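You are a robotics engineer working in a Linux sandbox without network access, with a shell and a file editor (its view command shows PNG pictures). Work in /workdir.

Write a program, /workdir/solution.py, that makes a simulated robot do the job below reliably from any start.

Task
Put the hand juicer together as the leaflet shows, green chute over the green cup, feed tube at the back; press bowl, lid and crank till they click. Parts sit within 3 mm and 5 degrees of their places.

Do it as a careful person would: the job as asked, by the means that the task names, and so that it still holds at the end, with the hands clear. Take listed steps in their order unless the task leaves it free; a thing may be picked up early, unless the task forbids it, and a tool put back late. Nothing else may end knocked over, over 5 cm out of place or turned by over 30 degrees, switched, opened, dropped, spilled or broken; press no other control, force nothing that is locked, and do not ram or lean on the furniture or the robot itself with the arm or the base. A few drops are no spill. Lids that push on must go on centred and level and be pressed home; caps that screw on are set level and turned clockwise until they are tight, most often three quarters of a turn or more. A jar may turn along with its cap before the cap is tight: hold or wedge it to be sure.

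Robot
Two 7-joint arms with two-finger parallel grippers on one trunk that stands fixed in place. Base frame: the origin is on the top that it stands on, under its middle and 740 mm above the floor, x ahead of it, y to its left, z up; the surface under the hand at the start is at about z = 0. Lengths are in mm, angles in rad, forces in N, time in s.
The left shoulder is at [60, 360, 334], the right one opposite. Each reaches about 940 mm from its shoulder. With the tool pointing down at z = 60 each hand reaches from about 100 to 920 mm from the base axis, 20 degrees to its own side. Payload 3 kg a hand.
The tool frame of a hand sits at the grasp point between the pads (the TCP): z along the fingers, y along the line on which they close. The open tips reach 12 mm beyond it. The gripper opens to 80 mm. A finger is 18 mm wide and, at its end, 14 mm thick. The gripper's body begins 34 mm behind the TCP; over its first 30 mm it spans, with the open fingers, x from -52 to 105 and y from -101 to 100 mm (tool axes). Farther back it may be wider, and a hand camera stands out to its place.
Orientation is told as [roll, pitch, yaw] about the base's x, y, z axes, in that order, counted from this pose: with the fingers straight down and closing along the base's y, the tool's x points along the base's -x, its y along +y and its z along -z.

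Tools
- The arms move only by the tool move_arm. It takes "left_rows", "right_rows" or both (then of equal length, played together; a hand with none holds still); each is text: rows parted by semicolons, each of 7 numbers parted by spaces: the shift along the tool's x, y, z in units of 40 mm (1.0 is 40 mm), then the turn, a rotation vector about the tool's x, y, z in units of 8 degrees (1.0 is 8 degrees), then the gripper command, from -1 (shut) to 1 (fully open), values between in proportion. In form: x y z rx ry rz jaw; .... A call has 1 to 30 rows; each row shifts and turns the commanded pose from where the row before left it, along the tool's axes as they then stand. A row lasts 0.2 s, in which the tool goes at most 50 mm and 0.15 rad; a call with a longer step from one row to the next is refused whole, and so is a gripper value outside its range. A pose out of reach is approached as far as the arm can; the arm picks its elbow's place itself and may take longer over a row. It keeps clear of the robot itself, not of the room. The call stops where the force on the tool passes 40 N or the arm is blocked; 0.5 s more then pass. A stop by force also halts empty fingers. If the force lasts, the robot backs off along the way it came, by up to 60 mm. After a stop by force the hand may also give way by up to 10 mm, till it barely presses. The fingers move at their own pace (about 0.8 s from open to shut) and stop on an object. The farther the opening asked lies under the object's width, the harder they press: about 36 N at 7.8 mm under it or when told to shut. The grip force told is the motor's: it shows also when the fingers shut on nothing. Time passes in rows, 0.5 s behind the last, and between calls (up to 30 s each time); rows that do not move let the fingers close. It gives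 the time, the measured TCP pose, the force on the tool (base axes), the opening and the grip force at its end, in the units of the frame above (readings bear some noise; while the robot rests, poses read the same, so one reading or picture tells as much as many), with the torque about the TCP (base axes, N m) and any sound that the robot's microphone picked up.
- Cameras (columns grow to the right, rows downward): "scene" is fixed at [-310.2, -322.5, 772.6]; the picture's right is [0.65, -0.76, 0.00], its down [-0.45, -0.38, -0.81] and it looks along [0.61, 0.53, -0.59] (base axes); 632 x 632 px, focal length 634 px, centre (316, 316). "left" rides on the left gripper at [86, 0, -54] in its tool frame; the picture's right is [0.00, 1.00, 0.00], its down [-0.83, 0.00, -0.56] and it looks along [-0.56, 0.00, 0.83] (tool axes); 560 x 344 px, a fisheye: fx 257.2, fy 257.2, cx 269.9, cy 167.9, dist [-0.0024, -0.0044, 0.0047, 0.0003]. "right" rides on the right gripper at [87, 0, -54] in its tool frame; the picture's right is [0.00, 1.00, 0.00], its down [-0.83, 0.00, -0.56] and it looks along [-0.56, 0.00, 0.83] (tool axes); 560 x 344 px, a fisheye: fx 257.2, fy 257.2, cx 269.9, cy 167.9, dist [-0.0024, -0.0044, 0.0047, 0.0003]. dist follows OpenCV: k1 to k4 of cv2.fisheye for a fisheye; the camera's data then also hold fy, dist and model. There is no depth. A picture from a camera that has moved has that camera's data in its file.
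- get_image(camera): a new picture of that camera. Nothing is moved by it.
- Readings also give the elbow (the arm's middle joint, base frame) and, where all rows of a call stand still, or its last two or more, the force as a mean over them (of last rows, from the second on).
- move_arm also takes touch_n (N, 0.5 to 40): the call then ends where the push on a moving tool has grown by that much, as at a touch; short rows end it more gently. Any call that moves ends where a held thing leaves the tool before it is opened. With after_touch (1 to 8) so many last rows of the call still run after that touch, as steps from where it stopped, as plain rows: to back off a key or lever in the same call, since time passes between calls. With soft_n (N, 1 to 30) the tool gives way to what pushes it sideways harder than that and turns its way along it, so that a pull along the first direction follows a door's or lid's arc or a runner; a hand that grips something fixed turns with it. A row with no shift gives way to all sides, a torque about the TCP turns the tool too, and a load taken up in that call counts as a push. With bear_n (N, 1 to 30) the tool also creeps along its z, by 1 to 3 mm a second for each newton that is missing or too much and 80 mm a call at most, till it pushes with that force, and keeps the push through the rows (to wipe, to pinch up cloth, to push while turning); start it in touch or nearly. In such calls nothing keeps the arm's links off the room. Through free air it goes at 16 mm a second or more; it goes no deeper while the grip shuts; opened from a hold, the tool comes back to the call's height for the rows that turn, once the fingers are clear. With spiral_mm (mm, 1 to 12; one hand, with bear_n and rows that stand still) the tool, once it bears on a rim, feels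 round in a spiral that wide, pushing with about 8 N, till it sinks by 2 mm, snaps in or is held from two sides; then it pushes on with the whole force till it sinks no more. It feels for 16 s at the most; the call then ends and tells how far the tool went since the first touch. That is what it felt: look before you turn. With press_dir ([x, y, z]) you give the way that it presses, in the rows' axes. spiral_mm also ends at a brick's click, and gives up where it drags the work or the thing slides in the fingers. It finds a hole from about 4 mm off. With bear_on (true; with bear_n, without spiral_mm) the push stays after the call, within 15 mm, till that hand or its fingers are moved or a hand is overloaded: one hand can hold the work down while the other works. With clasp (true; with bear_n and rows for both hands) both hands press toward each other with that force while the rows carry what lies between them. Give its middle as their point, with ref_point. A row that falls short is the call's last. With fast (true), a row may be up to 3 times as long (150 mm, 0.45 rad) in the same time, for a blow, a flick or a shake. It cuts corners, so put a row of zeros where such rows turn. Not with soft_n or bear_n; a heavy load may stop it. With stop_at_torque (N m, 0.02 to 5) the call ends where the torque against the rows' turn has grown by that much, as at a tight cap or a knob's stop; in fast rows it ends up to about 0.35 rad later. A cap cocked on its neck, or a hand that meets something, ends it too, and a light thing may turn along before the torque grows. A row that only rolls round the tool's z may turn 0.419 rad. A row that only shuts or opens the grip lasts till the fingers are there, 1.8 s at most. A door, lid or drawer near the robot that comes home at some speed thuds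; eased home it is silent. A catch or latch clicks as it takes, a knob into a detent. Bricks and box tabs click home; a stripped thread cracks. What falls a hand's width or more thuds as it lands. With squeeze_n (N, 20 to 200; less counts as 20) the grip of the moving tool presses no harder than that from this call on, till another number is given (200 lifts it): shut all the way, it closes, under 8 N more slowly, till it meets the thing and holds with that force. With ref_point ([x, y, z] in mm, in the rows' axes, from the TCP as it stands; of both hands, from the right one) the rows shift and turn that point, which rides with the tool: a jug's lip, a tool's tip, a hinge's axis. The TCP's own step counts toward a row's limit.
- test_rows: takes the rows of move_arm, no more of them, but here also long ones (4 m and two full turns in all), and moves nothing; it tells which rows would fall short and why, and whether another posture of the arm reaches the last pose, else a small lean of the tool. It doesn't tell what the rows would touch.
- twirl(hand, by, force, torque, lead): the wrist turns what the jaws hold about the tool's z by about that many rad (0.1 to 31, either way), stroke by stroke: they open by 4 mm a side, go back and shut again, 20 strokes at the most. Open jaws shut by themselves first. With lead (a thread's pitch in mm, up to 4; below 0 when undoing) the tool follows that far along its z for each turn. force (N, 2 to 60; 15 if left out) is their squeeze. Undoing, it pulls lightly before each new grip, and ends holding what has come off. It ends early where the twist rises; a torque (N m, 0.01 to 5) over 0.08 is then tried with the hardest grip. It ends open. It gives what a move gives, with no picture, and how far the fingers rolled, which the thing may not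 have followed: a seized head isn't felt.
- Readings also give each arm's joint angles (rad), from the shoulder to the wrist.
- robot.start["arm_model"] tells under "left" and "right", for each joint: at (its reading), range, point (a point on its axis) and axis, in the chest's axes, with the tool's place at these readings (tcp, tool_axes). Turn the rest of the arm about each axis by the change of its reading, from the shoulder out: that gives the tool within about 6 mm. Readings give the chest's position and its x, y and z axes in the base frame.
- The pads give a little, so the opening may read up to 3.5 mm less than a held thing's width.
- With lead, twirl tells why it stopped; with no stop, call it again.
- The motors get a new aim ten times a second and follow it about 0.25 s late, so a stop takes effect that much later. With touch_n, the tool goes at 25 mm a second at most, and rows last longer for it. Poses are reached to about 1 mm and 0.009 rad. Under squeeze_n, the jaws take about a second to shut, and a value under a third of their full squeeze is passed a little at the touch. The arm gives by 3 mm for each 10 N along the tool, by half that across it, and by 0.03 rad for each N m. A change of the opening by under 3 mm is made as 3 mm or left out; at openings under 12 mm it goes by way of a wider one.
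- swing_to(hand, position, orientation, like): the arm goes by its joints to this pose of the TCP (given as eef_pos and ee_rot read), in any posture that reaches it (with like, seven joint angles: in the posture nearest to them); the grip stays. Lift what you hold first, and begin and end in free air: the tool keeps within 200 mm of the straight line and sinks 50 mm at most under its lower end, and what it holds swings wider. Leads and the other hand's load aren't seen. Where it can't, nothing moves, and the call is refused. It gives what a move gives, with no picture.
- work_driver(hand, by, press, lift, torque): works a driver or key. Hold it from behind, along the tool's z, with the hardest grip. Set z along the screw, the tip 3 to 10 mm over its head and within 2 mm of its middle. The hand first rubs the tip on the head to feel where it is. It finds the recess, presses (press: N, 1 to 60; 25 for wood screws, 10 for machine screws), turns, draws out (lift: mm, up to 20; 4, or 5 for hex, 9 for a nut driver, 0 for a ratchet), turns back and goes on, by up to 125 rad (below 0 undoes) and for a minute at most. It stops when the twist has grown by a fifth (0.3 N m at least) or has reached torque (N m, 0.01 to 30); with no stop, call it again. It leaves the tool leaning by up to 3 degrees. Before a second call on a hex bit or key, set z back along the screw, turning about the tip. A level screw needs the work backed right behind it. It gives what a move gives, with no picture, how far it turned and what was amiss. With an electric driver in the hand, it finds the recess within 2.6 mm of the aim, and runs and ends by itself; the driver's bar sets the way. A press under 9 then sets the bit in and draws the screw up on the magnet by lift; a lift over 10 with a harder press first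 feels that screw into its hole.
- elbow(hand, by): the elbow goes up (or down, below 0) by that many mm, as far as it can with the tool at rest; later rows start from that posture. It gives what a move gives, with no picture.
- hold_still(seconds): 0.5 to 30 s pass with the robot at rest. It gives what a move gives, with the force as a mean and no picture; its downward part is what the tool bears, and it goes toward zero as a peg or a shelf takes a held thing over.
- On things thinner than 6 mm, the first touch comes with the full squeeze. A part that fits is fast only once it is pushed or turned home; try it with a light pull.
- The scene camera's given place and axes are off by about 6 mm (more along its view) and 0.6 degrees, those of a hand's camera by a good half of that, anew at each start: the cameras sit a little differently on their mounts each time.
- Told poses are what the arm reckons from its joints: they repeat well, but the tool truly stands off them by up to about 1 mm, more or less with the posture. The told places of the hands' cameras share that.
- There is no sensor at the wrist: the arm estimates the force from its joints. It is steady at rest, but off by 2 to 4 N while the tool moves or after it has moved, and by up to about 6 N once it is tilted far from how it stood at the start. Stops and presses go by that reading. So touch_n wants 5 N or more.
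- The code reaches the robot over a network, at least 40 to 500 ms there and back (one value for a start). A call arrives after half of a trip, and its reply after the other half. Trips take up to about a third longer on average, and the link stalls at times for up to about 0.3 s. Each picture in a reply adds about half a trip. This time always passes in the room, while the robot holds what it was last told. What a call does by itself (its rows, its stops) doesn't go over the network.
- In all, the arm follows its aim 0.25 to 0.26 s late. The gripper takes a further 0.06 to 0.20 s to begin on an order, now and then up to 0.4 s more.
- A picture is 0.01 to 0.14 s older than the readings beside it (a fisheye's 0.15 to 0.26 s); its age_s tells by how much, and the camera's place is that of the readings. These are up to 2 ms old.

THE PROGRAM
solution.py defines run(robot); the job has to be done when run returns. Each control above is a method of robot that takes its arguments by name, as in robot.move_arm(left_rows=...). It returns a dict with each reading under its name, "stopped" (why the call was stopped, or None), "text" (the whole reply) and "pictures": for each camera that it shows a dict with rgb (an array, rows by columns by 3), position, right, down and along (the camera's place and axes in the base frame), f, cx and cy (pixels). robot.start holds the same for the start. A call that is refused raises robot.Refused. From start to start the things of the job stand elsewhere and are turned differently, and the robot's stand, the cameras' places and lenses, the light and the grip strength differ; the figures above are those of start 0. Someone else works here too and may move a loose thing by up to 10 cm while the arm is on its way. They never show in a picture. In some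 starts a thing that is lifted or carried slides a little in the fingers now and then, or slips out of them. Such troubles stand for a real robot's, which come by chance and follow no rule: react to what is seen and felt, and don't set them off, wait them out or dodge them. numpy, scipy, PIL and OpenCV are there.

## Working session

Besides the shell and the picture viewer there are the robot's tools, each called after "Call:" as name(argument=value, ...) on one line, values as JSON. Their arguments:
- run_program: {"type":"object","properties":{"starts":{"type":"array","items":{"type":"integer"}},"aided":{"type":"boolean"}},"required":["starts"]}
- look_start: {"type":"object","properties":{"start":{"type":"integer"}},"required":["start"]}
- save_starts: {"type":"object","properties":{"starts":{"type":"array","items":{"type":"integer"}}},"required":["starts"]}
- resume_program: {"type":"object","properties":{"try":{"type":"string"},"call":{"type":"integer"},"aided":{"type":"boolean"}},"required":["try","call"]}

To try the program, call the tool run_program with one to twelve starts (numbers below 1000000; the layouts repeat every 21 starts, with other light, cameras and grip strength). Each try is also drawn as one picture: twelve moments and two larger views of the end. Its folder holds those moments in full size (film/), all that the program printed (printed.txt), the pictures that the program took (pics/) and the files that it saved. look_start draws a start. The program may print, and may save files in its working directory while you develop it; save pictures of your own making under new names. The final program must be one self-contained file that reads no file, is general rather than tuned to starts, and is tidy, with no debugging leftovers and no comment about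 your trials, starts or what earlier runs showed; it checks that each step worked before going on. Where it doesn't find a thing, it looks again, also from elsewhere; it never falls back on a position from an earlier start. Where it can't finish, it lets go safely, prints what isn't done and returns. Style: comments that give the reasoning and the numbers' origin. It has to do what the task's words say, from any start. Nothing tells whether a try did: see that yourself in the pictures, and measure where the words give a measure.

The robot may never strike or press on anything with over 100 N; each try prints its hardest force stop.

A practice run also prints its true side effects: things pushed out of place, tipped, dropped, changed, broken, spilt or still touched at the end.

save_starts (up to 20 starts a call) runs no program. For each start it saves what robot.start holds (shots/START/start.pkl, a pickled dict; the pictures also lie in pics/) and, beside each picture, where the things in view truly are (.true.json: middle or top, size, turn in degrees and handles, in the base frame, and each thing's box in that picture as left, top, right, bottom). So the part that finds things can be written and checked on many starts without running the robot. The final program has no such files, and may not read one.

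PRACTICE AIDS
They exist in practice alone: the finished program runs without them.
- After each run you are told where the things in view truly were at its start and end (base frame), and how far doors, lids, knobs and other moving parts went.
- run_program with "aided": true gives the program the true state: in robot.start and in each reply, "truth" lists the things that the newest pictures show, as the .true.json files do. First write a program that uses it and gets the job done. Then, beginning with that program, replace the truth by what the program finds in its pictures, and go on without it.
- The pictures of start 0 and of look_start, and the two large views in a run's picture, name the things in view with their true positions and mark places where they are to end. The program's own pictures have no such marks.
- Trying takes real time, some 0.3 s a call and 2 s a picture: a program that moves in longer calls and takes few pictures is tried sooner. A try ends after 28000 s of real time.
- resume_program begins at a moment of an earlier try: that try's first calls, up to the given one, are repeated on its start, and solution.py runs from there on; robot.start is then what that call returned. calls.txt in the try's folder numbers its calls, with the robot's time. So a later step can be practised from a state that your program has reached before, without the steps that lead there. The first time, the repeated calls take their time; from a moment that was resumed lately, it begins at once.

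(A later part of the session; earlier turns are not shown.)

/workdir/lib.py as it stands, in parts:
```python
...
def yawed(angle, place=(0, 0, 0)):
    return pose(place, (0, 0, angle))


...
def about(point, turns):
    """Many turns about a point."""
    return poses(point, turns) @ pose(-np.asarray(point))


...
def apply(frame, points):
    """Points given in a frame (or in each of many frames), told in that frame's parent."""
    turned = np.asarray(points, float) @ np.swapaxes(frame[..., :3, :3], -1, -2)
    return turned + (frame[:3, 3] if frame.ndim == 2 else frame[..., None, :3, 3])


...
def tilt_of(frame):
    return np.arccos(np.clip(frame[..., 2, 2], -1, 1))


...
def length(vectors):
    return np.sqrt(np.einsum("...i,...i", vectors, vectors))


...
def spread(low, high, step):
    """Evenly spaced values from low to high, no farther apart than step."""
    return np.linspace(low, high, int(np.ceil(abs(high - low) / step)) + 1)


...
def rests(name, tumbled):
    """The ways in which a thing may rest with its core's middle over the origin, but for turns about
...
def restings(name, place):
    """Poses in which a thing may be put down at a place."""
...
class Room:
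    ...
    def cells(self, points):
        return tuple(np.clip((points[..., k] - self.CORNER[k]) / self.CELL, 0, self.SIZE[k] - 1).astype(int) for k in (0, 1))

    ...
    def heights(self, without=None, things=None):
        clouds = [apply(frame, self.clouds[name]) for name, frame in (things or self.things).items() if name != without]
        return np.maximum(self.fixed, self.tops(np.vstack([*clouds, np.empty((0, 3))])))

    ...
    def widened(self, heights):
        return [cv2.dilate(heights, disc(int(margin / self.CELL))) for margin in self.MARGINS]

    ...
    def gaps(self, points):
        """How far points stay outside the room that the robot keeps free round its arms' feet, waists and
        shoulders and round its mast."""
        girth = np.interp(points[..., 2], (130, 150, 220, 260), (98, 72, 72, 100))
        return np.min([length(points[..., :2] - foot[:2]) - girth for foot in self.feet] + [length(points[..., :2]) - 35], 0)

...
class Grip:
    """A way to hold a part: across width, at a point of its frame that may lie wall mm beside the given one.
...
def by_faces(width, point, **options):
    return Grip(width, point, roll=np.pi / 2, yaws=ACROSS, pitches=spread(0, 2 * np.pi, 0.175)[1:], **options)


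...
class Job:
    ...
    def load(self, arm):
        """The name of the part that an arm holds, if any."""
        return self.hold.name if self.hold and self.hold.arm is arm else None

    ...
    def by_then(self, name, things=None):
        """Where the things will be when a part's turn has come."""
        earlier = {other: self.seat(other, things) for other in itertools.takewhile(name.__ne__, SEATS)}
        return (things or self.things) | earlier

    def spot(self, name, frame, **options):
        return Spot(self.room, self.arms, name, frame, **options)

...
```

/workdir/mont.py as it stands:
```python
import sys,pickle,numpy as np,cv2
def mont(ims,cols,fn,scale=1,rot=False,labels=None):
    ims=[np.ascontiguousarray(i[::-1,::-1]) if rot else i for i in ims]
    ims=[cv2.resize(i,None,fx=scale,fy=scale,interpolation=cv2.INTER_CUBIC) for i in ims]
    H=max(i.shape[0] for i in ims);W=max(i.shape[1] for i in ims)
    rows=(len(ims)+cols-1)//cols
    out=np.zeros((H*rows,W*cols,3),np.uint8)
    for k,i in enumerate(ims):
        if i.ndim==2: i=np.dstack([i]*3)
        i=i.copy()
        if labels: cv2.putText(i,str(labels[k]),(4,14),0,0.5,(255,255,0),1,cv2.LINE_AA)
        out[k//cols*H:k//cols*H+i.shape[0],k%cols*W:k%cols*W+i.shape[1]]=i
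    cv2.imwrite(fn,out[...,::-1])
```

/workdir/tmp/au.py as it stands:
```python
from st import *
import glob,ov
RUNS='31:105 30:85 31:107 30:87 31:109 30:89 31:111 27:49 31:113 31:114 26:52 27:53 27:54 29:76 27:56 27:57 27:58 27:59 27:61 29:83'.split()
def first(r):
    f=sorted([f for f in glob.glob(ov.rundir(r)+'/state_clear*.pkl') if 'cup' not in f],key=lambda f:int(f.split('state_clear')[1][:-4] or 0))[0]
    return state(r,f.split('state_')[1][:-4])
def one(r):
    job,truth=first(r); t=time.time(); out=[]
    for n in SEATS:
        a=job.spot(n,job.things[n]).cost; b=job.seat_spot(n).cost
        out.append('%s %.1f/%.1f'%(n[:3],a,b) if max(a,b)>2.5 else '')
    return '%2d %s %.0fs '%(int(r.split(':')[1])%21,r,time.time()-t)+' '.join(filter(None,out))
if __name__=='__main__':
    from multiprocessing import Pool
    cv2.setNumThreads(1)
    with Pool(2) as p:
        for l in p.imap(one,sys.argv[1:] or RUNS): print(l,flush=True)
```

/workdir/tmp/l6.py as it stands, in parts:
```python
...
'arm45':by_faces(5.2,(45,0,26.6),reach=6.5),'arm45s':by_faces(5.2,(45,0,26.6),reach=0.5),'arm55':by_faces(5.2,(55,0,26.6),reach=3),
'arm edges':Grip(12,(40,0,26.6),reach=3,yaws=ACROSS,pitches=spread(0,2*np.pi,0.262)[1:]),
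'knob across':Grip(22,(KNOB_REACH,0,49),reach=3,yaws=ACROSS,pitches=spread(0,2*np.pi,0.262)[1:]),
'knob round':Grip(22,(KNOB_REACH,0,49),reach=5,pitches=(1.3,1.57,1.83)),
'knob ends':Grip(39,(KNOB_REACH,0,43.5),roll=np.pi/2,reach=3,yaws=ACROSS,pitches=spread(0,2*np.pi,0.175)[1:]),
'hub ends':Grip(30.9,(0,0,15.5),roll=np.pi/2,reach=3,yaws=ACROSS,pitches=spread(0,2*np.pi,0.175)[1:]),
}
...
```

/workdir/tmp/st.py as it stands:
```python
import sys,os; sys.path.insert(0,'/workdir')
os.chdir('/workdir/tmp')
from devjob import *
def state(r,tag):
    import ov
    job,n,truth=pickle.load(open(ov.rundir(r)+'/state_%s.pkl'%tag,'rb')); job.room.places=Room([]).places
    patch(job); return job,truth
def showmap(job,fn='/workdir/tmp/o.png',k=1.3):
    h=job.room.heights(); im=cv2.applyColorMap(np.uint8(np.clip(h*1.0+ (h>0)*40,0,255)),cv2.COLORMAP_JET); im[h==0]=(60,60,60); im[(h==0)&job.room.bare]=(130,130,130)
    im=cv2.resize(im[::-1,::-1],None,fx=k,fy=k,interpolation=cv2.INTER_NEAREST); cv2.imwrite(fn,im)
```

View /workdir/tmp/o.png

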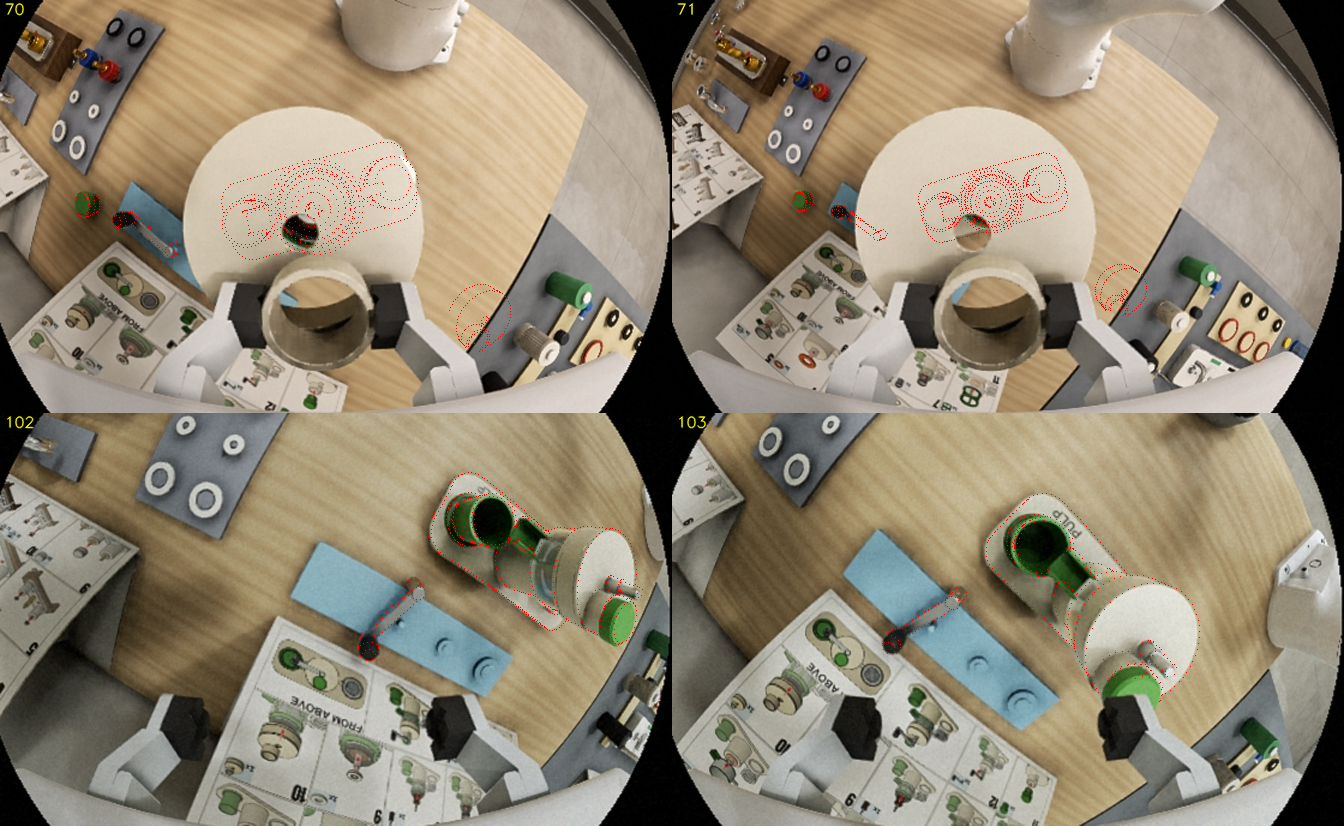

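```bash
cd /workdir; awk '/^== cage call 237/{f=1} /^== strainer/{f=0} f' runs/034_start144/log.txt | grep -v "fit \|held" | cut -c1-250 | head -70; awk '/^== strainer call 358/{f=1} /^== auger/{f=0} f' runs/034_start126/log.txt | grep -v "fit \|held" | cut -c1-250 | head -20; grep -h "test:" runs/034*/log.txt | cut -c1-260 | head
```

```text
== cage call 237 t302 real 663
  plan cage right grip 0 cost 1.6 lean 0.01 0.01 to 335 67 90
    sight confirm cage [46] merit 0.53 score 0.71 at 182.7 286.9 0.4 step -2.0 1.7 0.5 err 0.7 -0.1 0.4
      #246 t312 r {'touch_n': 6.0} pos 173.7 252.6 106.6 F -0.1 0.7 0.4 w 19.2   ['right hand out of reach, approached as far as the arm can']
  !! the hand didn't get down to the cage
== cage call 246 t312 real 672
      #248 test: right hand would fall short: row 12 (row 12: the arm would meet the robot's body; short by 48.0 mm and 0.0 rad; no clear posture reaches the last pose from here; it does with the tool turned by [0.192
  plan cage right grip 0 cost 3.0 lean 0.30 0.30 to 335 67 90
    sight confirm cage [47] merit 0.53 score 0.73 at 181.7 286.7 0.0 step -1.0 -0.2 -0.4 err -0.3 -0.3 0.0
      #258 t324 r {'touch_n': 6.0} pos 215.9 298.1 108.5 F -0.6 0.5 -0.1 w 19.2   ['right hand out of reach, approached as far as the arm can']
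  !! the hand didn't get down to the cage
== cage call 258 t324 real 682
      #260 test: right hand would fall short: row 9 (row 9: the arm would meet the robot's body; short by 48.0 mm and 0.0 rad; no clear posture reaches the last pose from here; it does with the tool turned by [0.192, 
  plan cage right grip 0 cost 3.2 lean 0.54 0.54 to 335 67 90
    sight confirm cage [48] merit 0.55 score 0.71 at 182.2 285.2 0.1 step 0.6 -1.3 0.1 err 0.2 -1.8 0.1
      #273 t340 r {'touch_n': 6.0} pos 171.9 251.3 98.2 F -1.1 1.1 1.6 w 19.2   []
    sight confirm cage [48, 49] merit 0.56 score 0.69 at 182.2 285.6 0.1 step 0.1 0.5 -0.0 err 0.2 -1.4 0.1
      #276 t344 r {'touch_n': 6.0} pos 172.3 252.3 61.4 F -1.8 0.0 2.1 w 19.2   []
  !! the hand didn't get down to the cage
== cage call 276 t344 real 697
      #278 test: right hand would fall short: row 5 (row 5: the arm would meet the robot's body; short by 48.0 mm and 0.0 rad; no clear posture reaches the last pose from here; it does with the tool turned by [0.192, 
      #280 test: right hand would fall short: row 10 (row 10: the arm would meet the robot's body; short by 38.0 mm and 0.0 rad; no clear posture reaches the last pose from here; it does with the tool turned by [0.0, 
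      #282 test: right hand would fall short: row 5 (row 5: the arm would meet the robot's body; short by 3.0 mm and 0.0 rad; no clear posture reaches the last pose from here; it does with the tool turned by [-0.157, 
  plan cage right grip 0 cost 4.0 lean 0.80 0.79 to 335 67 90
    sight confirm cage [50] merit 0.60 score 0.76 at 182.4 285.1 0.4 step 0.1 -0.5 0.4 err 0.4 -1.9 0.4
      #291 t356 r {'touch_n': 6.0} pos 183.9 322.3 98.3 F -2.1 0.4 3.0 w 19.2   []
    sight confirm cage [50, 51] merit 0.60 score 0.73 at 182.4 285.5 0.5 step 0.0 0.4 0.0 err 0.4 -1.5 0.5
      #294 t360 r {'touch_n': 6.0} pos 183.8 322.4 58.7 F -1.8 0.1 3.9 w 19.2   []
      #295 t361 r {'squeeze_n': 200} pos 183.8 322.5 58.5 F -2.0 0.1 3.9 w 3.1   []
      #296 t362 r {} pos 183.8 322.4 164.4 F -3.5 -0.8 2.4 w 3.1   ['right hand out of reach, approached as far as the arm can']
      #306 t373 r {'touch_n': 6.0} pos 305.3 87.2 184.0 F -0.6 1.0 2.8 w 3.1 stopped in row 8 (right hand): TOUCH  []
      #311 t379 r {'touch_n': 6.0} pos 305.4 86.7 182.0 F 0.4 -1.5 2.9 w 3.3 stopped in row 8 (right hand): TOUCH  []
      #316 t384 r {'touch_n': 6.0} pos 307.3 86.7 181.9 F -0.8 -1.5 2.5 w 3.3 stopped in row 7 (right hand): TOUCH  []
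      #321 t390 r {'touch_n': 6.0} pos 305.5 87.9 181.6 F -1.5 -1.6 2.5 w 3.3 stopped in row 8 (right hand): TOUCH  []
      #326 t396 r {'touch_n': 6.0} pos 303.6 88.2 181.1 F -0.9 -2.0 1.9 w 3.3 stopped in row 8 (right hand): TOUCH  []
      #331 t401 r {'touch_n': 6.0} pos 302.1 88.0 178.8 F -1.0 0.3 3.8 w 3.1 stopped in row 8 (right hand): TOUCH  []
      #336 t407 r {'touch_n': 6.0} pos 304.7 85.5 182.9 F 0.2 -1.3 0.9 w 3.1 stopped in row 8 (right hand): TOUCH  []
      #341 t412 r {'touch_n': 6.0} pos 306.7 85.5 181.7 F 0.5 -0.1 3.1 w 3.1 stopped in row 8 (right hand): TOUCH  []
      #346 t418 r {'touch_n': 6.0} pos 308.1 87.8 184.2 F -2.0 -1.9 2.3 w 3.1 stopped in row 6 (right hand): TOUCH  []
      #351 t423 r {'touch_n': 6.0} pos 305.3 90.2 186.7 F -1.2 -1.5 2.8 w 3.0 stopped in row 6 (right hand): TOUCH  []
      #356 t428 r {'touch_n': 6.0} pos 302.7 88.0 178.8 F 0.5 -0.4 2.1 w 3.0   []
      #357 t430 r {'touch_n': 6.0} pos 303.5 88.0 151.3 F 0.0 -0.3 1.8 w 3.0 stopped in row 1 (right hand): TOUCH  []
      #362 t436 r {'touch_n': 6.0} pos 303.8 84.5 187.0 F -0.4 0.2 2.5 w 3.0 stopped in row 7 (right hand): TOUCH  []
      #367 t441 r {'touch_n': 6.0} pos 306.3 83.4 186.7 F 0.3 -1.7 1.3 w 3.0 stopped in row 7 (right hand): TOUCH  []
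      #372 t446 r {'touch_n': 6.0} pos 308.3 84.9 183.2 F -2.1 -1.6 2.7 w 3.0 stopped in row 8 (right hand): TOUCH  []
  !! the cage doesn't go down into its place
  plan cage right grip 0 cost 1.3 lean 0.80 0.80 to 182 285 0
      #386 t460 r {'touch_n': 6.0} pos 193.1 321.0 59.4 F -3.2 0.4 3.0 w 2.9 stopped in row 5 (right hand): TOUCH  []
== cage call 388 t463 real 814
      #390 test: right hand would fall short: row 5 (row 5: the arm would meet the robot's body; short by 42.0 mm and 0.0 rad; no clear posture reaches the last pose from here; it does with the tool turned by [0.192, 
      #392 test: right hand would fall short: row 10 (row 10: the arm would meet the robot's body; short by 34.0 mm and 0.0 rad; no clear posture reaches the last pose from here; it does with the tool turned by [0.0, 
  plan cage right grip 0 cost 3.6 lean 0.54 0.55 to 337 67 90
    sight confirm cage [69] merit 0.52 score 0.68 at 180.3 284.0 2.0 step -2.0 -2.2 -3.2 err -0.7 -2.0 2.0
      #402 t476 r {'touch_n': 6.0} pos 205.0 311.3 99.8 F -1.9 0.7 1.7 w 18.8   []
    sight confirm cage [69, 70] merit 0.54 score 0.68 at 180.5 284.0 0.6 step 0.3 -0.1 -1.4 err -0.5 -2.0 0.6
      #405 t480 r {'touch_n': 6.0} pos 205.5 311.3 60.9 F -3.1 0.3 0.6 w 18.8   []
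  !! the hand didn't get down to the cage
== cage call 405 t480 real 828
      #407 test: right hand would fall short: row 5 (row 5: the arm would meet the robot's body; short by 46.0 mm and 0.0 rad; no clear posture reaches the last pose from here; it does with the tool turned by [0.0, 0.
      #409 test: right hand would fall short: row 12 (row 12: the arm would meet the robot's body; short by 37.0 mm and 0.0 rad; no clear posture reaches the last pose from here; it does with the tool turned by [0.0, 
      #411 test: right hand would fall short: row 10, 11 (row 10: the arm would meet the other arm; short by 25.0 mm and 0.157 rad; no clear posture reaches the last pose from here; it does with the tool turned by [-0
  plan cage right grip 0 cost 4.0 lean 0.81 0.80 to 337 67 90
    sight confirm cage [71] merit 0.60 score 0.77 at 180.9 283.6 0.6 step 0.3 -0.4 0.0 err -0.1 -2.4 0.6
      #421 t494 r {'touch_n': 6.0} pos 183.0 320.8 98.9 F -2.2 -1.5 2.9 w 18.8   []
    sight confirm cage [71, 72] merit 0.57 score 0.69 at 181.4 283.9 0.5 step 0.5 0.4 -0.2 err 0.4 -2.1 0.5
      #424 t498 r {'touch_n': 6.0} pos 183.5 321.0 58.8 F -1.9 -0.8 1.6 w 18.8   []
      #425 t499 r {'squeeze_n': 200} pos 183.5 320.9 58.7 F -1.9 -0.8 1.5 w 2.1   []
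      #426 t500 r {} pos 183.8 320.3 164.7 F -2.3 -0.2 0.9 w 2.1   ['right hand out of reach, approached as far as the arm can']
      #432 t507 r {'touch_n': 6.0} pos 337.9 103.5 185.8 F 0.5 2.9 5.0 w 2.1   []
      #433 t510 r {'touch_n': 6.0} pos 337.7 101.7 151.0 F -1.8 2.0 2.8 w 2.1 stopped in row 1 (right hand): TOUCH  []
== strainer call 358 t460 real 726
      #360 test: right hand would fall short: row 7 (row 7: the arm would meet the robot's body; short by 27.0 mm and 0.0 rad; no clear posture reaches the last pose from here; it does with the tool turned by [-0.07, 
  plan strainer right grip 0 cost 2.3 lean 0.30 0.30 to 347 176 90
    sight confirm strainer [60] merit 0.41 score 0.66 at 147.1 247.5 -0.6 step 0.8 2.4 -0.3 err -0.9 2.5 -1.0
      #372 t474 r {'touch_n': 6.0} pos 146.0 247.8 106.9 F -0.9 -2.2 1.8 w 74.0   []
    sight confirm strainer [60, 61] merit 0.43 score 0.62 at 147.8 247.1 0.7 step 0.5 -0.3 1.3 err -0.2 2.1 0.3
      #375 t477 r {'touch_n': 6.0} pos 146.5 247.8 93.1 F -0.9 -1.9 1.8 w 74.0   ['right hand out of reach, approached as far as the arm can']
  !! the hand didn't get down to the strainer
== strainer call 375 t477 real 739
      #377 test: right hand would fall short: row 6 (row 6: the arm would meet the robot's body; short by 27.0 mm and 0.0 rad; no clear posture reaches the last pose from here; it does with the tool turned by [0.0, 0.
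  plan strainer right grip 0 cost 3.1 lean 0.54 0.55 to 347 176 90
    sight confirm strainer [62] merit 0.41 score 0.70 at 147.8 245.6 -0.6 step -0.0 -1.4 -1.3 err -0.2 0.6 -1.0
      #393 t496 r {'touch_n': 6.0} pos 147.5 246.1 107.8 F -1.7 -1.7 1.8 w 74.0   []
    sight confirm strainer [62, 63] merit 0.43 score 0.71 at 147.9 245.3 -0.4 step 0.1 -0.3 0.2 err -0.1 0.3 -0.8
      #396 t499 r {'touch_n': 6.0} pos 148.3 246.2 67.6 F -1.5 -2.3 1.1 w 74.0   []
      #397 t501 r {'squeeze_n': 20} pos 148.3 246.1 67.6 F -1.7 -2.2 0.9 w 57.5   []
      #410 t516 r {'touch_n': 6.0} pos 348.0 175.3 173.4 F -2.6 -0.1 3.0 w 57.5   []
      #411 t517 r {'touch_n': 6.0} pos 348.0 175.5 157.6 F -1.6 -1.6 5.6 w 57.5 stopped in row 1 (right hand): TOUCH  []
    TRUE miss 1.0 0.0 0.4  stand err -0.5 1.4 -0.2 y0.1
      #360 test: right hand would fall short: row 7 (row 7: the arm would meet the robot's body; short by 27.0 mm and 0.0 rad; no clear posture reaches the last pose from here; it does with the tool turned by [-0.07, 
      #377 test: right hand would fall short: row 6 (row 6: the arm would meet the robot's body; short by 27.0 mm and 0.0 rad; no clear posture reaches the last pose from here; it does with the tool turned by [0.0, 0.
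      #103 test: right hand would fall short: row 3, 4, 5 (row 3: the arm would meet the other arm; short by 7.0 mm and 0.035 rad; another posture of the arm reaches the last pose)
      #166 test: right hand would fall short: row 7 (row 7: the arm would meet the other arm; short by 9.0 mm and 0.087 rad; another posture of the arm reaches the last pose)
      #167 test: right hand would fall short: row 4, 5, 6 (row 4: the arm would meet the other arm; short by 20.0 mm and 0.122 rad; no clear posture reaches the last pose from here; it does with the tool turned by [0.
      #139 test: left hand would fall short: row 13 (row 13: the arm would meet the robot's body; short by 72.0 mm and 0.0 rad; no clear posture reaches the last pose from here; it does with the tool turned by [-0.244
      #141 test: left hand would fall short: row 13 (row 13: the arm would meet the robot's body; short by 73.0 mm and 0.0 rad; no clear posture reaches the last pose from here; it does with the tool turned by [-0.244
      #143 test: left hand would fall short: row 13 (row 13: the arm would meet the robot's body; short by 73.0 mm and 0.0 rad; no clear posture reaches the last pose from here; it does with the tool turned by [-0.244
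      #248 test: right hand would fall short: row 12 (row 12: the arm would meet the robot's body; short by 48.0 mm and 0.0 rad; no clear posture reaches the last pose from here; it does with the tool turned by [0.192
      #260 test: right hand would fall short: row 9 (row 9: the arm would meet the robot's body; short by 48.0 mm and 0.0 rad; no clear posture reaches the last pose from here; it does with the tool turned by [0.192, 
```

```bash
cd /workdir; awk '/^== cage call 276/{f=1} /^== cage call 388/{f=0} f' runs/034_start144/log.txt | grep -E "in_hand|held" | cut -c1-150 | head -34; cd tmp; python3 - <<'E'
from st import *
for k in (51,52,53,54,55,56,60):
    v=pickle.load(open('/workdir/runs/034_start144/v%03d.pkl'%k,'rb')); print(k,v['truth']['cage'])
E
cd ..; python3 ov.py 34:144 52,53,56,73 1.2
```

```text
    fit in_hand [52] score 0.37 shown 0.63 step -0.8 -0.4 0.8 / -0.1 0.3 -0.1
    fit in_hand [52] score 0.49 shown 0.62 step -0.4 0.2 3.8 / -0.1 -1.4 -0.0
    fit in_hand [52] score 0.49 shown 0.62 step -0.3 0.1 3.8 / -0.1 -15.7 -0.0
    fit in_hand [52] score 0.45 shown 0.61 step -0.5 0.1 4.5 / -0.0 9.5 -0.0
    fit in_hand [52] score 0.27 shown 0.68 step 0.3 -0.1 -0.3 / -0.0 -6.1 0.0
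    fit in_hand [52] score 0.29 shown 0.61 step 0.1 0.4 1.5 / 0.0 14.6 0.0
    held err -0.1 1.5 1.1 stand err -0.4 -0.3 0.5 y-0.2
    fit in_hand [53] score 0.55 shown 0.62 step 0.0 -0.0 -0.1 / -0.1 0.2 -0.0
    fit in_hand [53] score 0.55 shown 0.62 step 0.0 -0.0 -0.1 / -0.1 0.2 -0.0
    fit in_hand [53] score 0.52 shown 0.62 step 0.3 0.5 0.6 / -0.1 -11.0 0.0
    fit in_hand [53] score 0.46 shown 0.61 step 0.1 -0.0 0.7 / -0.0 10.5 -0.0
    fit in_hand [53] score 0.37 shown 0.63 step 3.5 0.5 1.3 / 0.1 -16.6 -0.1
    fit in_hand [53] score 0.29 shown 0.60 step 1.2 0.3 -2.6 / 0.0 16.9 0.0
    held err -0.5 0.1 1.9 stand err 1.4 -1.4 0.0 y0.5
    fit in_hand [54] score 0.52 shown 0.62 step -0.1 -0.1 1.5 / -0.2 -0.3 -0.0
    fit in_hand [54] score 0.52 shown 0.62 step -0.1 -0.0 1.8 / -0.2 -0.4 -0.0
    fit in_hand [54] score 0.52 shown 0.62 step -0.0 -0.0 1.9 / -0.2 -14.6 -0.0
    fit in_hand [54] score 0.47 shown 0.61 step -0.1 0.0 2.3 / -0.0 11.8 -0.0
    fit in_hand [54] score 0.37 shown 0.63 step 3.5 0.0 2.7 / 0.0 -17.3 -0.0
    fit in_hand [54] score 0.31 shown 0.63 step 0.0 -0.1 6.6 / -0.0 15.1 -0.0
    held err -0.6 1.1 2.3 stand err 0.8 -1.2 0.4 y0.5
    fit in_hand [55] score 0.37 shown 0.63 step -0.5 0.5 -1.0 / 0.1 0.1 -0.0
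    fit in_hand [55] score 0.46 shown 0.63 step 0.2 -0.4 3.2 / -0.0 1.8 0.0
    fit in_hand [55] score 0.36 shown 0.62 step -0.2 0.4 -1.3 / 0.0 -17.4 0.0
    fit in_hand [55] score 0.33 shown 0.63 step 0.4 0.2 8.0 / -0.0 2.0 -0.0
    fit in_hand [55] score 0.33 shown 0.64 step 3.1 -0.1 4.3 / 0.0 -16.3 0.0
    fit in_hand [55] score 0.31 shown 0.62 step 0.5 0.2 1.2 / -0.0 13.4 -0.0
    held err -1.9 0.6 3.2 stand err 1.1 -1.3 0.4 y0.5
    fit in_hand [56] score 0.43 shown 0.63 step 0.0 -0.3 0.1 / -0.1 0.7 0.0
    fit in_hand [56] score 0.43 shown 0.63 step 0.1 -0.2 0.2 / -0.1 1.0 0.0
    fit in_hand [56] score 0.38 shown 0.62 step 2.1 -0.4 1.1 / 0.0 -10.5 0.0
    fit in_hand [56] score 0.37 shown 0.62 step 1.8 -0.3 1.1 / -0.0 17.2 0.0
    fit in_hand [56] score 0.29 shown 0.65 step 2.4 0.3 1.6 / 0.0 -13.6 -0.0
    fit in_hand [56] score 0.30 shown 0.64 step 1.1 0.0 5.5 / -0.0 14.3 -0.0
51 {'name': 'green wiper cage', 'centre': [182.0, 287.0, 26.0], 'size': [76.0, 74.0, 52.0], 'yaw': 68.0, 'tilt': 0, 'foot_top_z': [0.0, 52.0]}
52 {'name': 'green wiper cage', 'centre': [335.0, 66.0, 201.0], 'size': [76.0, 74.0, 52.0], 'yaw': 128.0, 'tilt': 3, 'foot_top_z': [172.0, 229.0]}
53 {'name': 'green wiper cage', 'centre': [338.0, 67.0, 170.0], 'size': [76.0, 74.0, 52.0], 'yaw': 129.0, 'tilt': 4, 'foot_top_z': [142.0, 199.0]}
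54 {'name': 'green wiper cage', 'centre': [338.0, 66.0, 171.0], 'size': [76.0, 74.0, 52.0], 'yaw': 129.0, 'tilt': 6, 'foot_top_z': [141.0, 201.0]}
55 {'name': 'green wiper cage', 'centre': [338.0, 65.0, 172.0], 'size': [76.0, 74.0, 52.0], 'yaw': 128.0, 'tilt': 9, 'foot_top_z': [140.0, 205.0]}
56 {'name': 'green wiper cage', 'centre': [341.0, 65.0, 169.0], 'size': [76.0, 74.0, 52.0], 'yaw': 128.0, 'tilt': 10, 'foot_top_z': [135.0, 202.0]}
60 {'name': 'green wiper cage', 'centre': [337.0, 64.0, 169.0], 'size': [76.0, 74.0, 52.0], 'yaw': 128.0, 'tilt': 9, 'foot_top_z': [135.0, 202.0]}
```

View /workdir/tmp/o.png

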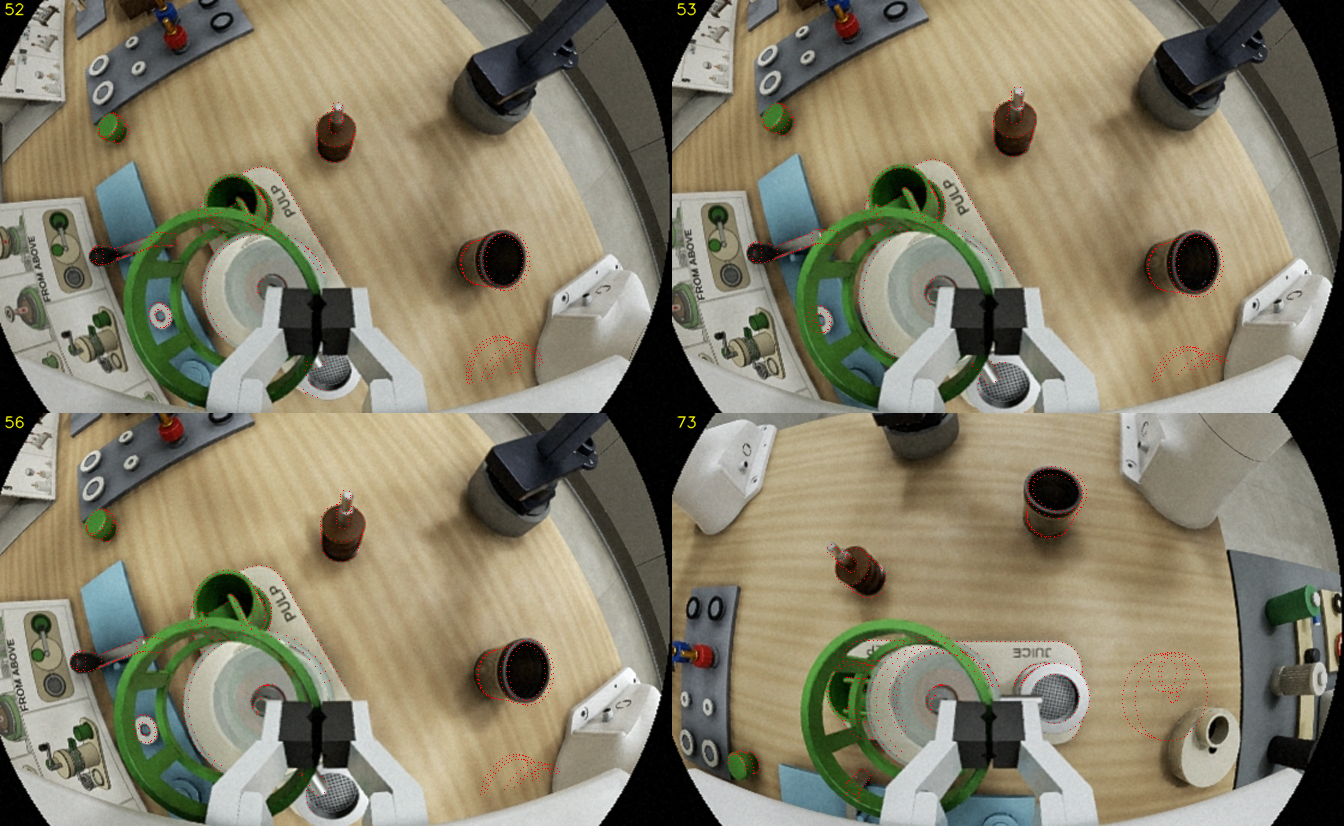

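```bash
cd /workdir; cat > tmp/cv.py <<'E'
"""coverage: random resting poses near the juicer -> which grips are feasible"""
from au import *
ALL=spread(0,2*np.pi,0.262)[1:]; R12=spread(0,2*np.pi,0.53)[1:]
EXTRA={'crank':{'knob any':Grip(22,(KNOB_REACH,0,49),reach=5,yaws=R12,pitches=spread(-1.9,1.9,0.32),play=24),
 'arm edges':Grip(12,(40,0,26.6),reach=3,yaws=ACROSS,pitches=ALL),
 'knob ends':by_faces(39,(KNOB_REACH,0,43.5),reach=3),'hub ends':by_faces(30.9,(0,0,15.5),reach=3),
 'arm50':by_faces(5.2,(50,0,26.6),reach=3),
 'hub any':Grip(14.6,(0,0,12),reach=3,yaws=R12,pitches=ALL)}}
def sample_poses(job,name,n,rng):
    S=job.things['stand']; things=job.by_then(name); things={k:f for k,f in things.items() if k=='stand' or list(SEATS).index(k)<list(SEATS).index(name)}
    h=job.room.widened(job.room.heights(things=things))[0]; out=[]
    ways=[f for f in rests(name,True) if apply(f,SHAPES[name].points)[:,2].min()<3]
    groups=collections.defaultdict(list)
    for w in ways: groups[round(tilt_of(w),1)].append(w)
    while len(out)<n:
        p=S[:3,3]*(1,1,0)+np.r_[rng.uniform(-260,260,2),0]
        if length(p-S[:3,3])>260 or p[0]<110 or job.room.gaps(p[None])[0]<10: continue
        if name=='crank': f=restings(name,p)[rng.integers(24)]; f=about(p,[rng.uniform(0,6.3)*UP])[0]@f
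        else:
            g=list(groups.values())[rng.integers(len(groups))]; f=yawed(rng.uniform(0,6.3),p)@g[0]@yawed(rng.uniform(0,6.3))
        pts=apply(f,job.room.clouds[name])
        if pts[:,2].min()<-2 or (h[job.room.cells(pts)]>np.maximum(pts[:,2],1)).any(): continue
        out.append(f)
    return things,out
def one(a):
    name,r=a; job,truth=first(r); rng=np.random.default_rng(1); things,fs=sample_poses(job,name,N,rng); res=[]
    for f in fs:
        base=GRIPS[name]+(FALLEN_GRIPS.get(name,[]) if tilt_of(f)>FALLEN or name=='crank' else []); ex=EXTRA.get(name,{})
        s=job.spot(name,f,things=things,grips=base+list(ex.values())); c=lambda g:min(s.costs[a,g].min() for a in job.arms)
        res.append((r,f,round(tilt_of(f),1),[c(g) for g in base],{k:c(g) for k,g in ex.items()}))
    return name,res
N=int(os.environ.get('N',8))
if __name__=='__main__':
    from multiprocessing import Pool
    cv2.setNumThreads(1); names=[a.replace('_',' ') for a in sys.argv[1:]] or list(SEATS); R=collections.defaultdict(list)
    with Pool(2) as p:
        for n,res in p.imap(one,[(n,r) for n in names for r in ('31:107','34:136','29:76','34:126')]): R[n]+=res
    pickle.dump(R,open('cv.pkl','wb'))
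    for n,res in R.items():
        by=collections.defaultdict(list)
        for x in res: by[x[2]].append(min(x[3])<np.inf)
        print(n,{float(k):'%d/%d'%(sum(v),len(v)) for k,v in sorted(by.items())},{k:sum(min(x[3])==np.inf>x[4][k] for x in res) for k in res[0][4]},'left',sum(min(x[3]+list(x[4].values()))==np.inf for x in res))
E
cd tmp; export OMP_NUM_THREADS=1 OPENBLAS_NUM_THREADS=1; time N=20 timeout 570 python3 cv.py
```

```text
clear cup {0.0: '36/36', 1.5: '15/16', 3.1: '28/28'} {} left 1
green cup {0.0: '36/36', 1.5: '15/16', 3.1: '28/28'} {} left 1
sieve {0.0: '21/21', 0.9: '20/21', 1.6: '10/15', 3.1: '23/23'} {} left 6
ring {0.0: '76/80'} {} left 4
bowl {0.0: '27/27', 1.0: '0/1', 1.6: '17/17', 2.4: '1/18', 3.1: '13/17'} {} left 22
cage {0.0: '37/37', 1.6: '12/14', 3.1: '29/29'} {} left 2
strainer {0.0: '37/37', 1.5: '12/14', 3.1: '28/29'} {} left 3
auger {0.0: '37/37', 1.6: '9/14', 3.1: '29/29'} {} left 5
washer {0.0: '73/80'} {} left 7
lid {0.0: '43/44', 1.6: '28/34', 2.8: '1/2'} {} left 8
pusher {0.0: '23/23', 1.6: '10/13', 2.3: '19/20', 3.1: '24/24'} {} left 4
crank {0.3: '17/22', 1.6: '51/58'} {'knob any': np.int64(2), 'arm edges': np.int64(1), 'knob ends': np.int64(2), 'hub ends': np.int64(1), 'arm50': np.int64(0), 'hub any': np.int64(2)} left 6
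real	3m19.019s
user	5m49.831s
sys	0m39.874s
```

```bash
cd /workdir; cat src/a_head.py; sed -n 1,218p src/b_shapes.py | grep -n "def \|class " ; grep -n "def hides" -A12 src/b_shapes.py;  grep -n "def blocks" -A22 src/b_shapes.py
```

```text
"""Puts the hand juicer together in the leaflet's order.

Every part is a small model of tubes and boxes. The models' edges are fitted to the hand cameras'
pictures, which gives the parts' poses on the table, in the fingers and on the juicer, and corrects
the cameras' mounts. Each part is then taken with a grasp that is clear of its surroundings at both
ends, lowered by feel, and checked in a picture before the next one is fetched.

Lengths are in mm, angles in rad, forces in N. A pose is a 4 x 4 matrix.
"""
import collections
import contextlib
import copy
import itertools
from functools import cache, cached_property

import cv2
import numpy as np
from scipy import ndimage
from scipy.spatial import ConvexHull, KDTree
from scipy.spatial.transform import Rotation

UP = np.array([0.0, 0.0, 1.0])
HANDS = ("left", "right")


# ---------------------------------------------------------------------------------------------
# Poses

def pose(place=(0, 0, 0), turn=(0, 0, 0)):
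    """A pose from a place and a rotation vector."""
    result = np.eye(4)
    result[:3, :3] = cv2.Rodrigues(np.array(turn, float))[0]
    result[:3, 3] = place
    return result


def yawed(angle, place=(0, 0, 0)):
    return pose(place, (0, 0, angle))


def poses(places, turns):
    """The same for many places and rotation vectors."""
    result = np.tile(np.eye(4), (len(turns), 1, 1))
    result[:, :3, :3] = Rotation.from_rotvec(turns).as_matrix()
    result[:, :3, 3] = places
    return result


def about(point, turns):
    """Many turns about a point."""
    return poses(point, turns) @ pose(-np.asarray(point))


def inverse(frame):
    return np.linalg.inv(frame)


def apply(frame, points):
    """Points given in a frame (or in each of many frames), told in that frame's parent."""
    turned = np.asarray(points, float) @ np.swapaxes(frame[..., :3, :3], -1, -2)
    return turned + (frame[:3, 3] if frame.ndim == 2 else frame[..., None, :3, 3])


def shifted(frame, by):
    """The same pose moved along the base's axes."""
    result = frame.copy()
    result[..., :3, 3] += by
    return result


def drawn_back(tool, by):
    """A tool pose moved back along its own fingers."""
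    return tool @ pose(-by * UP)


def rotvec(frame):
    return Rotation.from_matrix(frame[..., :3, :3]).as_rotvec()


def yaw_of(frame):
    return np.arctan2(frame[1, 0] - frame[0, 1], frame[0, 0] + frame[1, 1])


def tilt_of(frame):
    return np.arccos(np.clip(frame[..., 2, 2], -1, 1))


def wrap(angle):
    return (angle + np.pi) % (2 * np.pi) - np.pi


def length(vectors):
    return np.sqrt(np.einsum("...i,...i", vectors, vectors))


def unit(vectors):
    return vectors / (length(vectors)[..., None] + 1e-9)


def heading(angle):
    return np.stack([np.cos(angle), np.sin(angle), np.zeros_like(angle, float)], -1)


def spread(low, high, step):
    """Evenly spaced values from low to high, no farther apart than step."""
    return np.linspace(low, high, int(np.ceil(abs(high - low) / step)) + 1)


def lattice(*axes):
    return np.stack(np.meshgrid(*axes, indexing="ij"), -1).reshape(-1, len(axes))


# The tool with its fingers straight down, closing along the base's y.
FINGERS_DOWN = pose(turn=(0, np.pi, 0))


def tool_at(place, yaw, pitch=0.0):
    """A tool pose. Its camera is behind it, seen along yaw, and a positive pitch lifts the camera."""
    return yawed(yaw, place) @ pose(turn=(0, pitch, 0)) @ FINGERS_DOWN


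12:def slab(start, way, low, high):
19:class Tube:
22:    def __init__(self, colour, radius, foot, top, bore=0.0, top_radius=None, frame=None):
27:    def circles(self):
33:    def edges(self):
39:    def flanks(self, eye):
51:    def spine(self):
58:    def blocks(self, points, eye, skin):
69:    def surface(self, step):
80:class Box:
81:    def __init__(self, colour, xs, ys, zs, frame=None):
86:    def edges(self):
95:    def flanks(self, eye):
98:    def spine(self):
101:    def blocks(self, points, eye, skin):
105:    def surface(self, step):
112:class Shape:
115:    def __init__(self, *solids):
135:    def floors(self):
140:    def floor_near(self, down, angle):
146:    def cloud(self, step):
151:    def open_edges(self, solid):
157:        def buried(offset):
165:    def hides(self, points, eye, skin=SKIN):
173:    def outline(self, eye):
186:    def sketch(self, eyes):
196:def joined(members):
206:class Wire:
209:    def __init__(self, *lines):
215:    def outline(self, eye):
165:    def hides(self, points, eye, skin=SKIN):
166-        """Which points (in this shape's frame) it hides from the eye. Clear plastic hides too, since
167-        it bends what is seen through it."""
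168-        hidden = np.zeros(len(points), bool)
169-        for solid, into in zip(self.solids, self.inverses):
170-            hidden |= solid.blocks(apply(into, points), apply(into, eye), skin)
171-        return hidden
172-
173-    def outline(self, eye):
174-        """Points and tangents of the edges that show from the eye, and which lie against the background."""
175-        points, tangents, first, second = self.sharp
176-        sight = eye - points
177-        facing = ((first * sight).sum(1) > 0).astype(int) + ((second * sight).sum(1) > 0)
58:    def blocks(self, points, eye, skin):
59-        """Which of the sight lines from the points to the eye pass through this solid."""
60-        way = eye - points
61-        enter, leave = slab(points[:, 2], way[:, 2], self.foot + skin, self.top - skin)
62-        flat, along = points[:, :2], way[:, :2]
63-        nearest = np.clip(-(flat * along).sum(1) / ((along ** 2).sum(1) + 1e-9), enter, leave)
64-        steps = np.stack([enter, nearest, leave])
65-        radii = length(flat + steps[..., None] * along)
66-        walls = np.interp(points[:, 2] + steps * way[:, 2], (self.foot, self.top), self.radii)
67-        return (enter < leave) & (radii < walls - skin).any(0) & (radii.max(0) > self.bore + skin * np.sign(self.bore))
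68-
69-    def surface(self, step):
70-        """Points and normals on the wall and the end faces."""
71-        rings = [(np.interp(z, (self.foot, self.top), self.radii), z, 1, 0)
72-                 for z in spread(self.foot, self.top, step / 2)[1::2]]
73-        for radius, height, end in ((self.radii[0], self.foot, -1), (self.radii[1], self.top, 1)):
74-            rings += [(r, height, 0, end) for r in spread(self.bore, radius, step / 2)[1::2]]
75-        for radius, height, wall, end in rings:
76-            out = heading(spread(0, 2 * np.pi, min(step / radius, 1.0))[1:])
77-            yield radius * out + height * UP, wall * out + end * UP
78-
79-
80-class Box:
--
101:    def blocks(self, points, eye, skin):
102-        enter, leave = slab(points, eye - points, self.limits[:, 0] + skin, self.limits[:, 1] - skin)
103-        return enter.max(1) < leave.min(1)
104-
105-    def surface(self, step):
106-        for axis, side in itertools.product(range(3), (0, 1)):
107-            points = lattice(*[[limits[side]] if k == axis else spread(*limits, step / 2)[1::2]
108-                               for k, limits in enumerate(self.limits)])
109-            yield points, (2 * side - 1) * np.eye(3)[axis] + 0 * points
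110-
111-
112-class Shape:
113-    """A rigid thing made of solids."""
114-
115-    def __init__(self, *solids):
116-        self.solids = solids
117-        self.inverses = [inverse(solid.frame) for solid in solids]
118-        self.sharp = [np.vstack(column) for column in zip(*map(self.open_edges, solids))]
119-        patches = [(apply(solid.frame, points), normals @ solid.frame[:3, :3].T, [solid.colour] * len(points))
120-                   for solid in solids for points, normals in solid.surface(6)]
121-        self.skin, self.normals, self.colours = (np.concatenate(column) for column in zip(*patches))
122-        self.points = np.vstack([self.skin, self.sharp[0][::3]])
123-        self.low, self.high = self.points.min(0), self.points.max(0)
```

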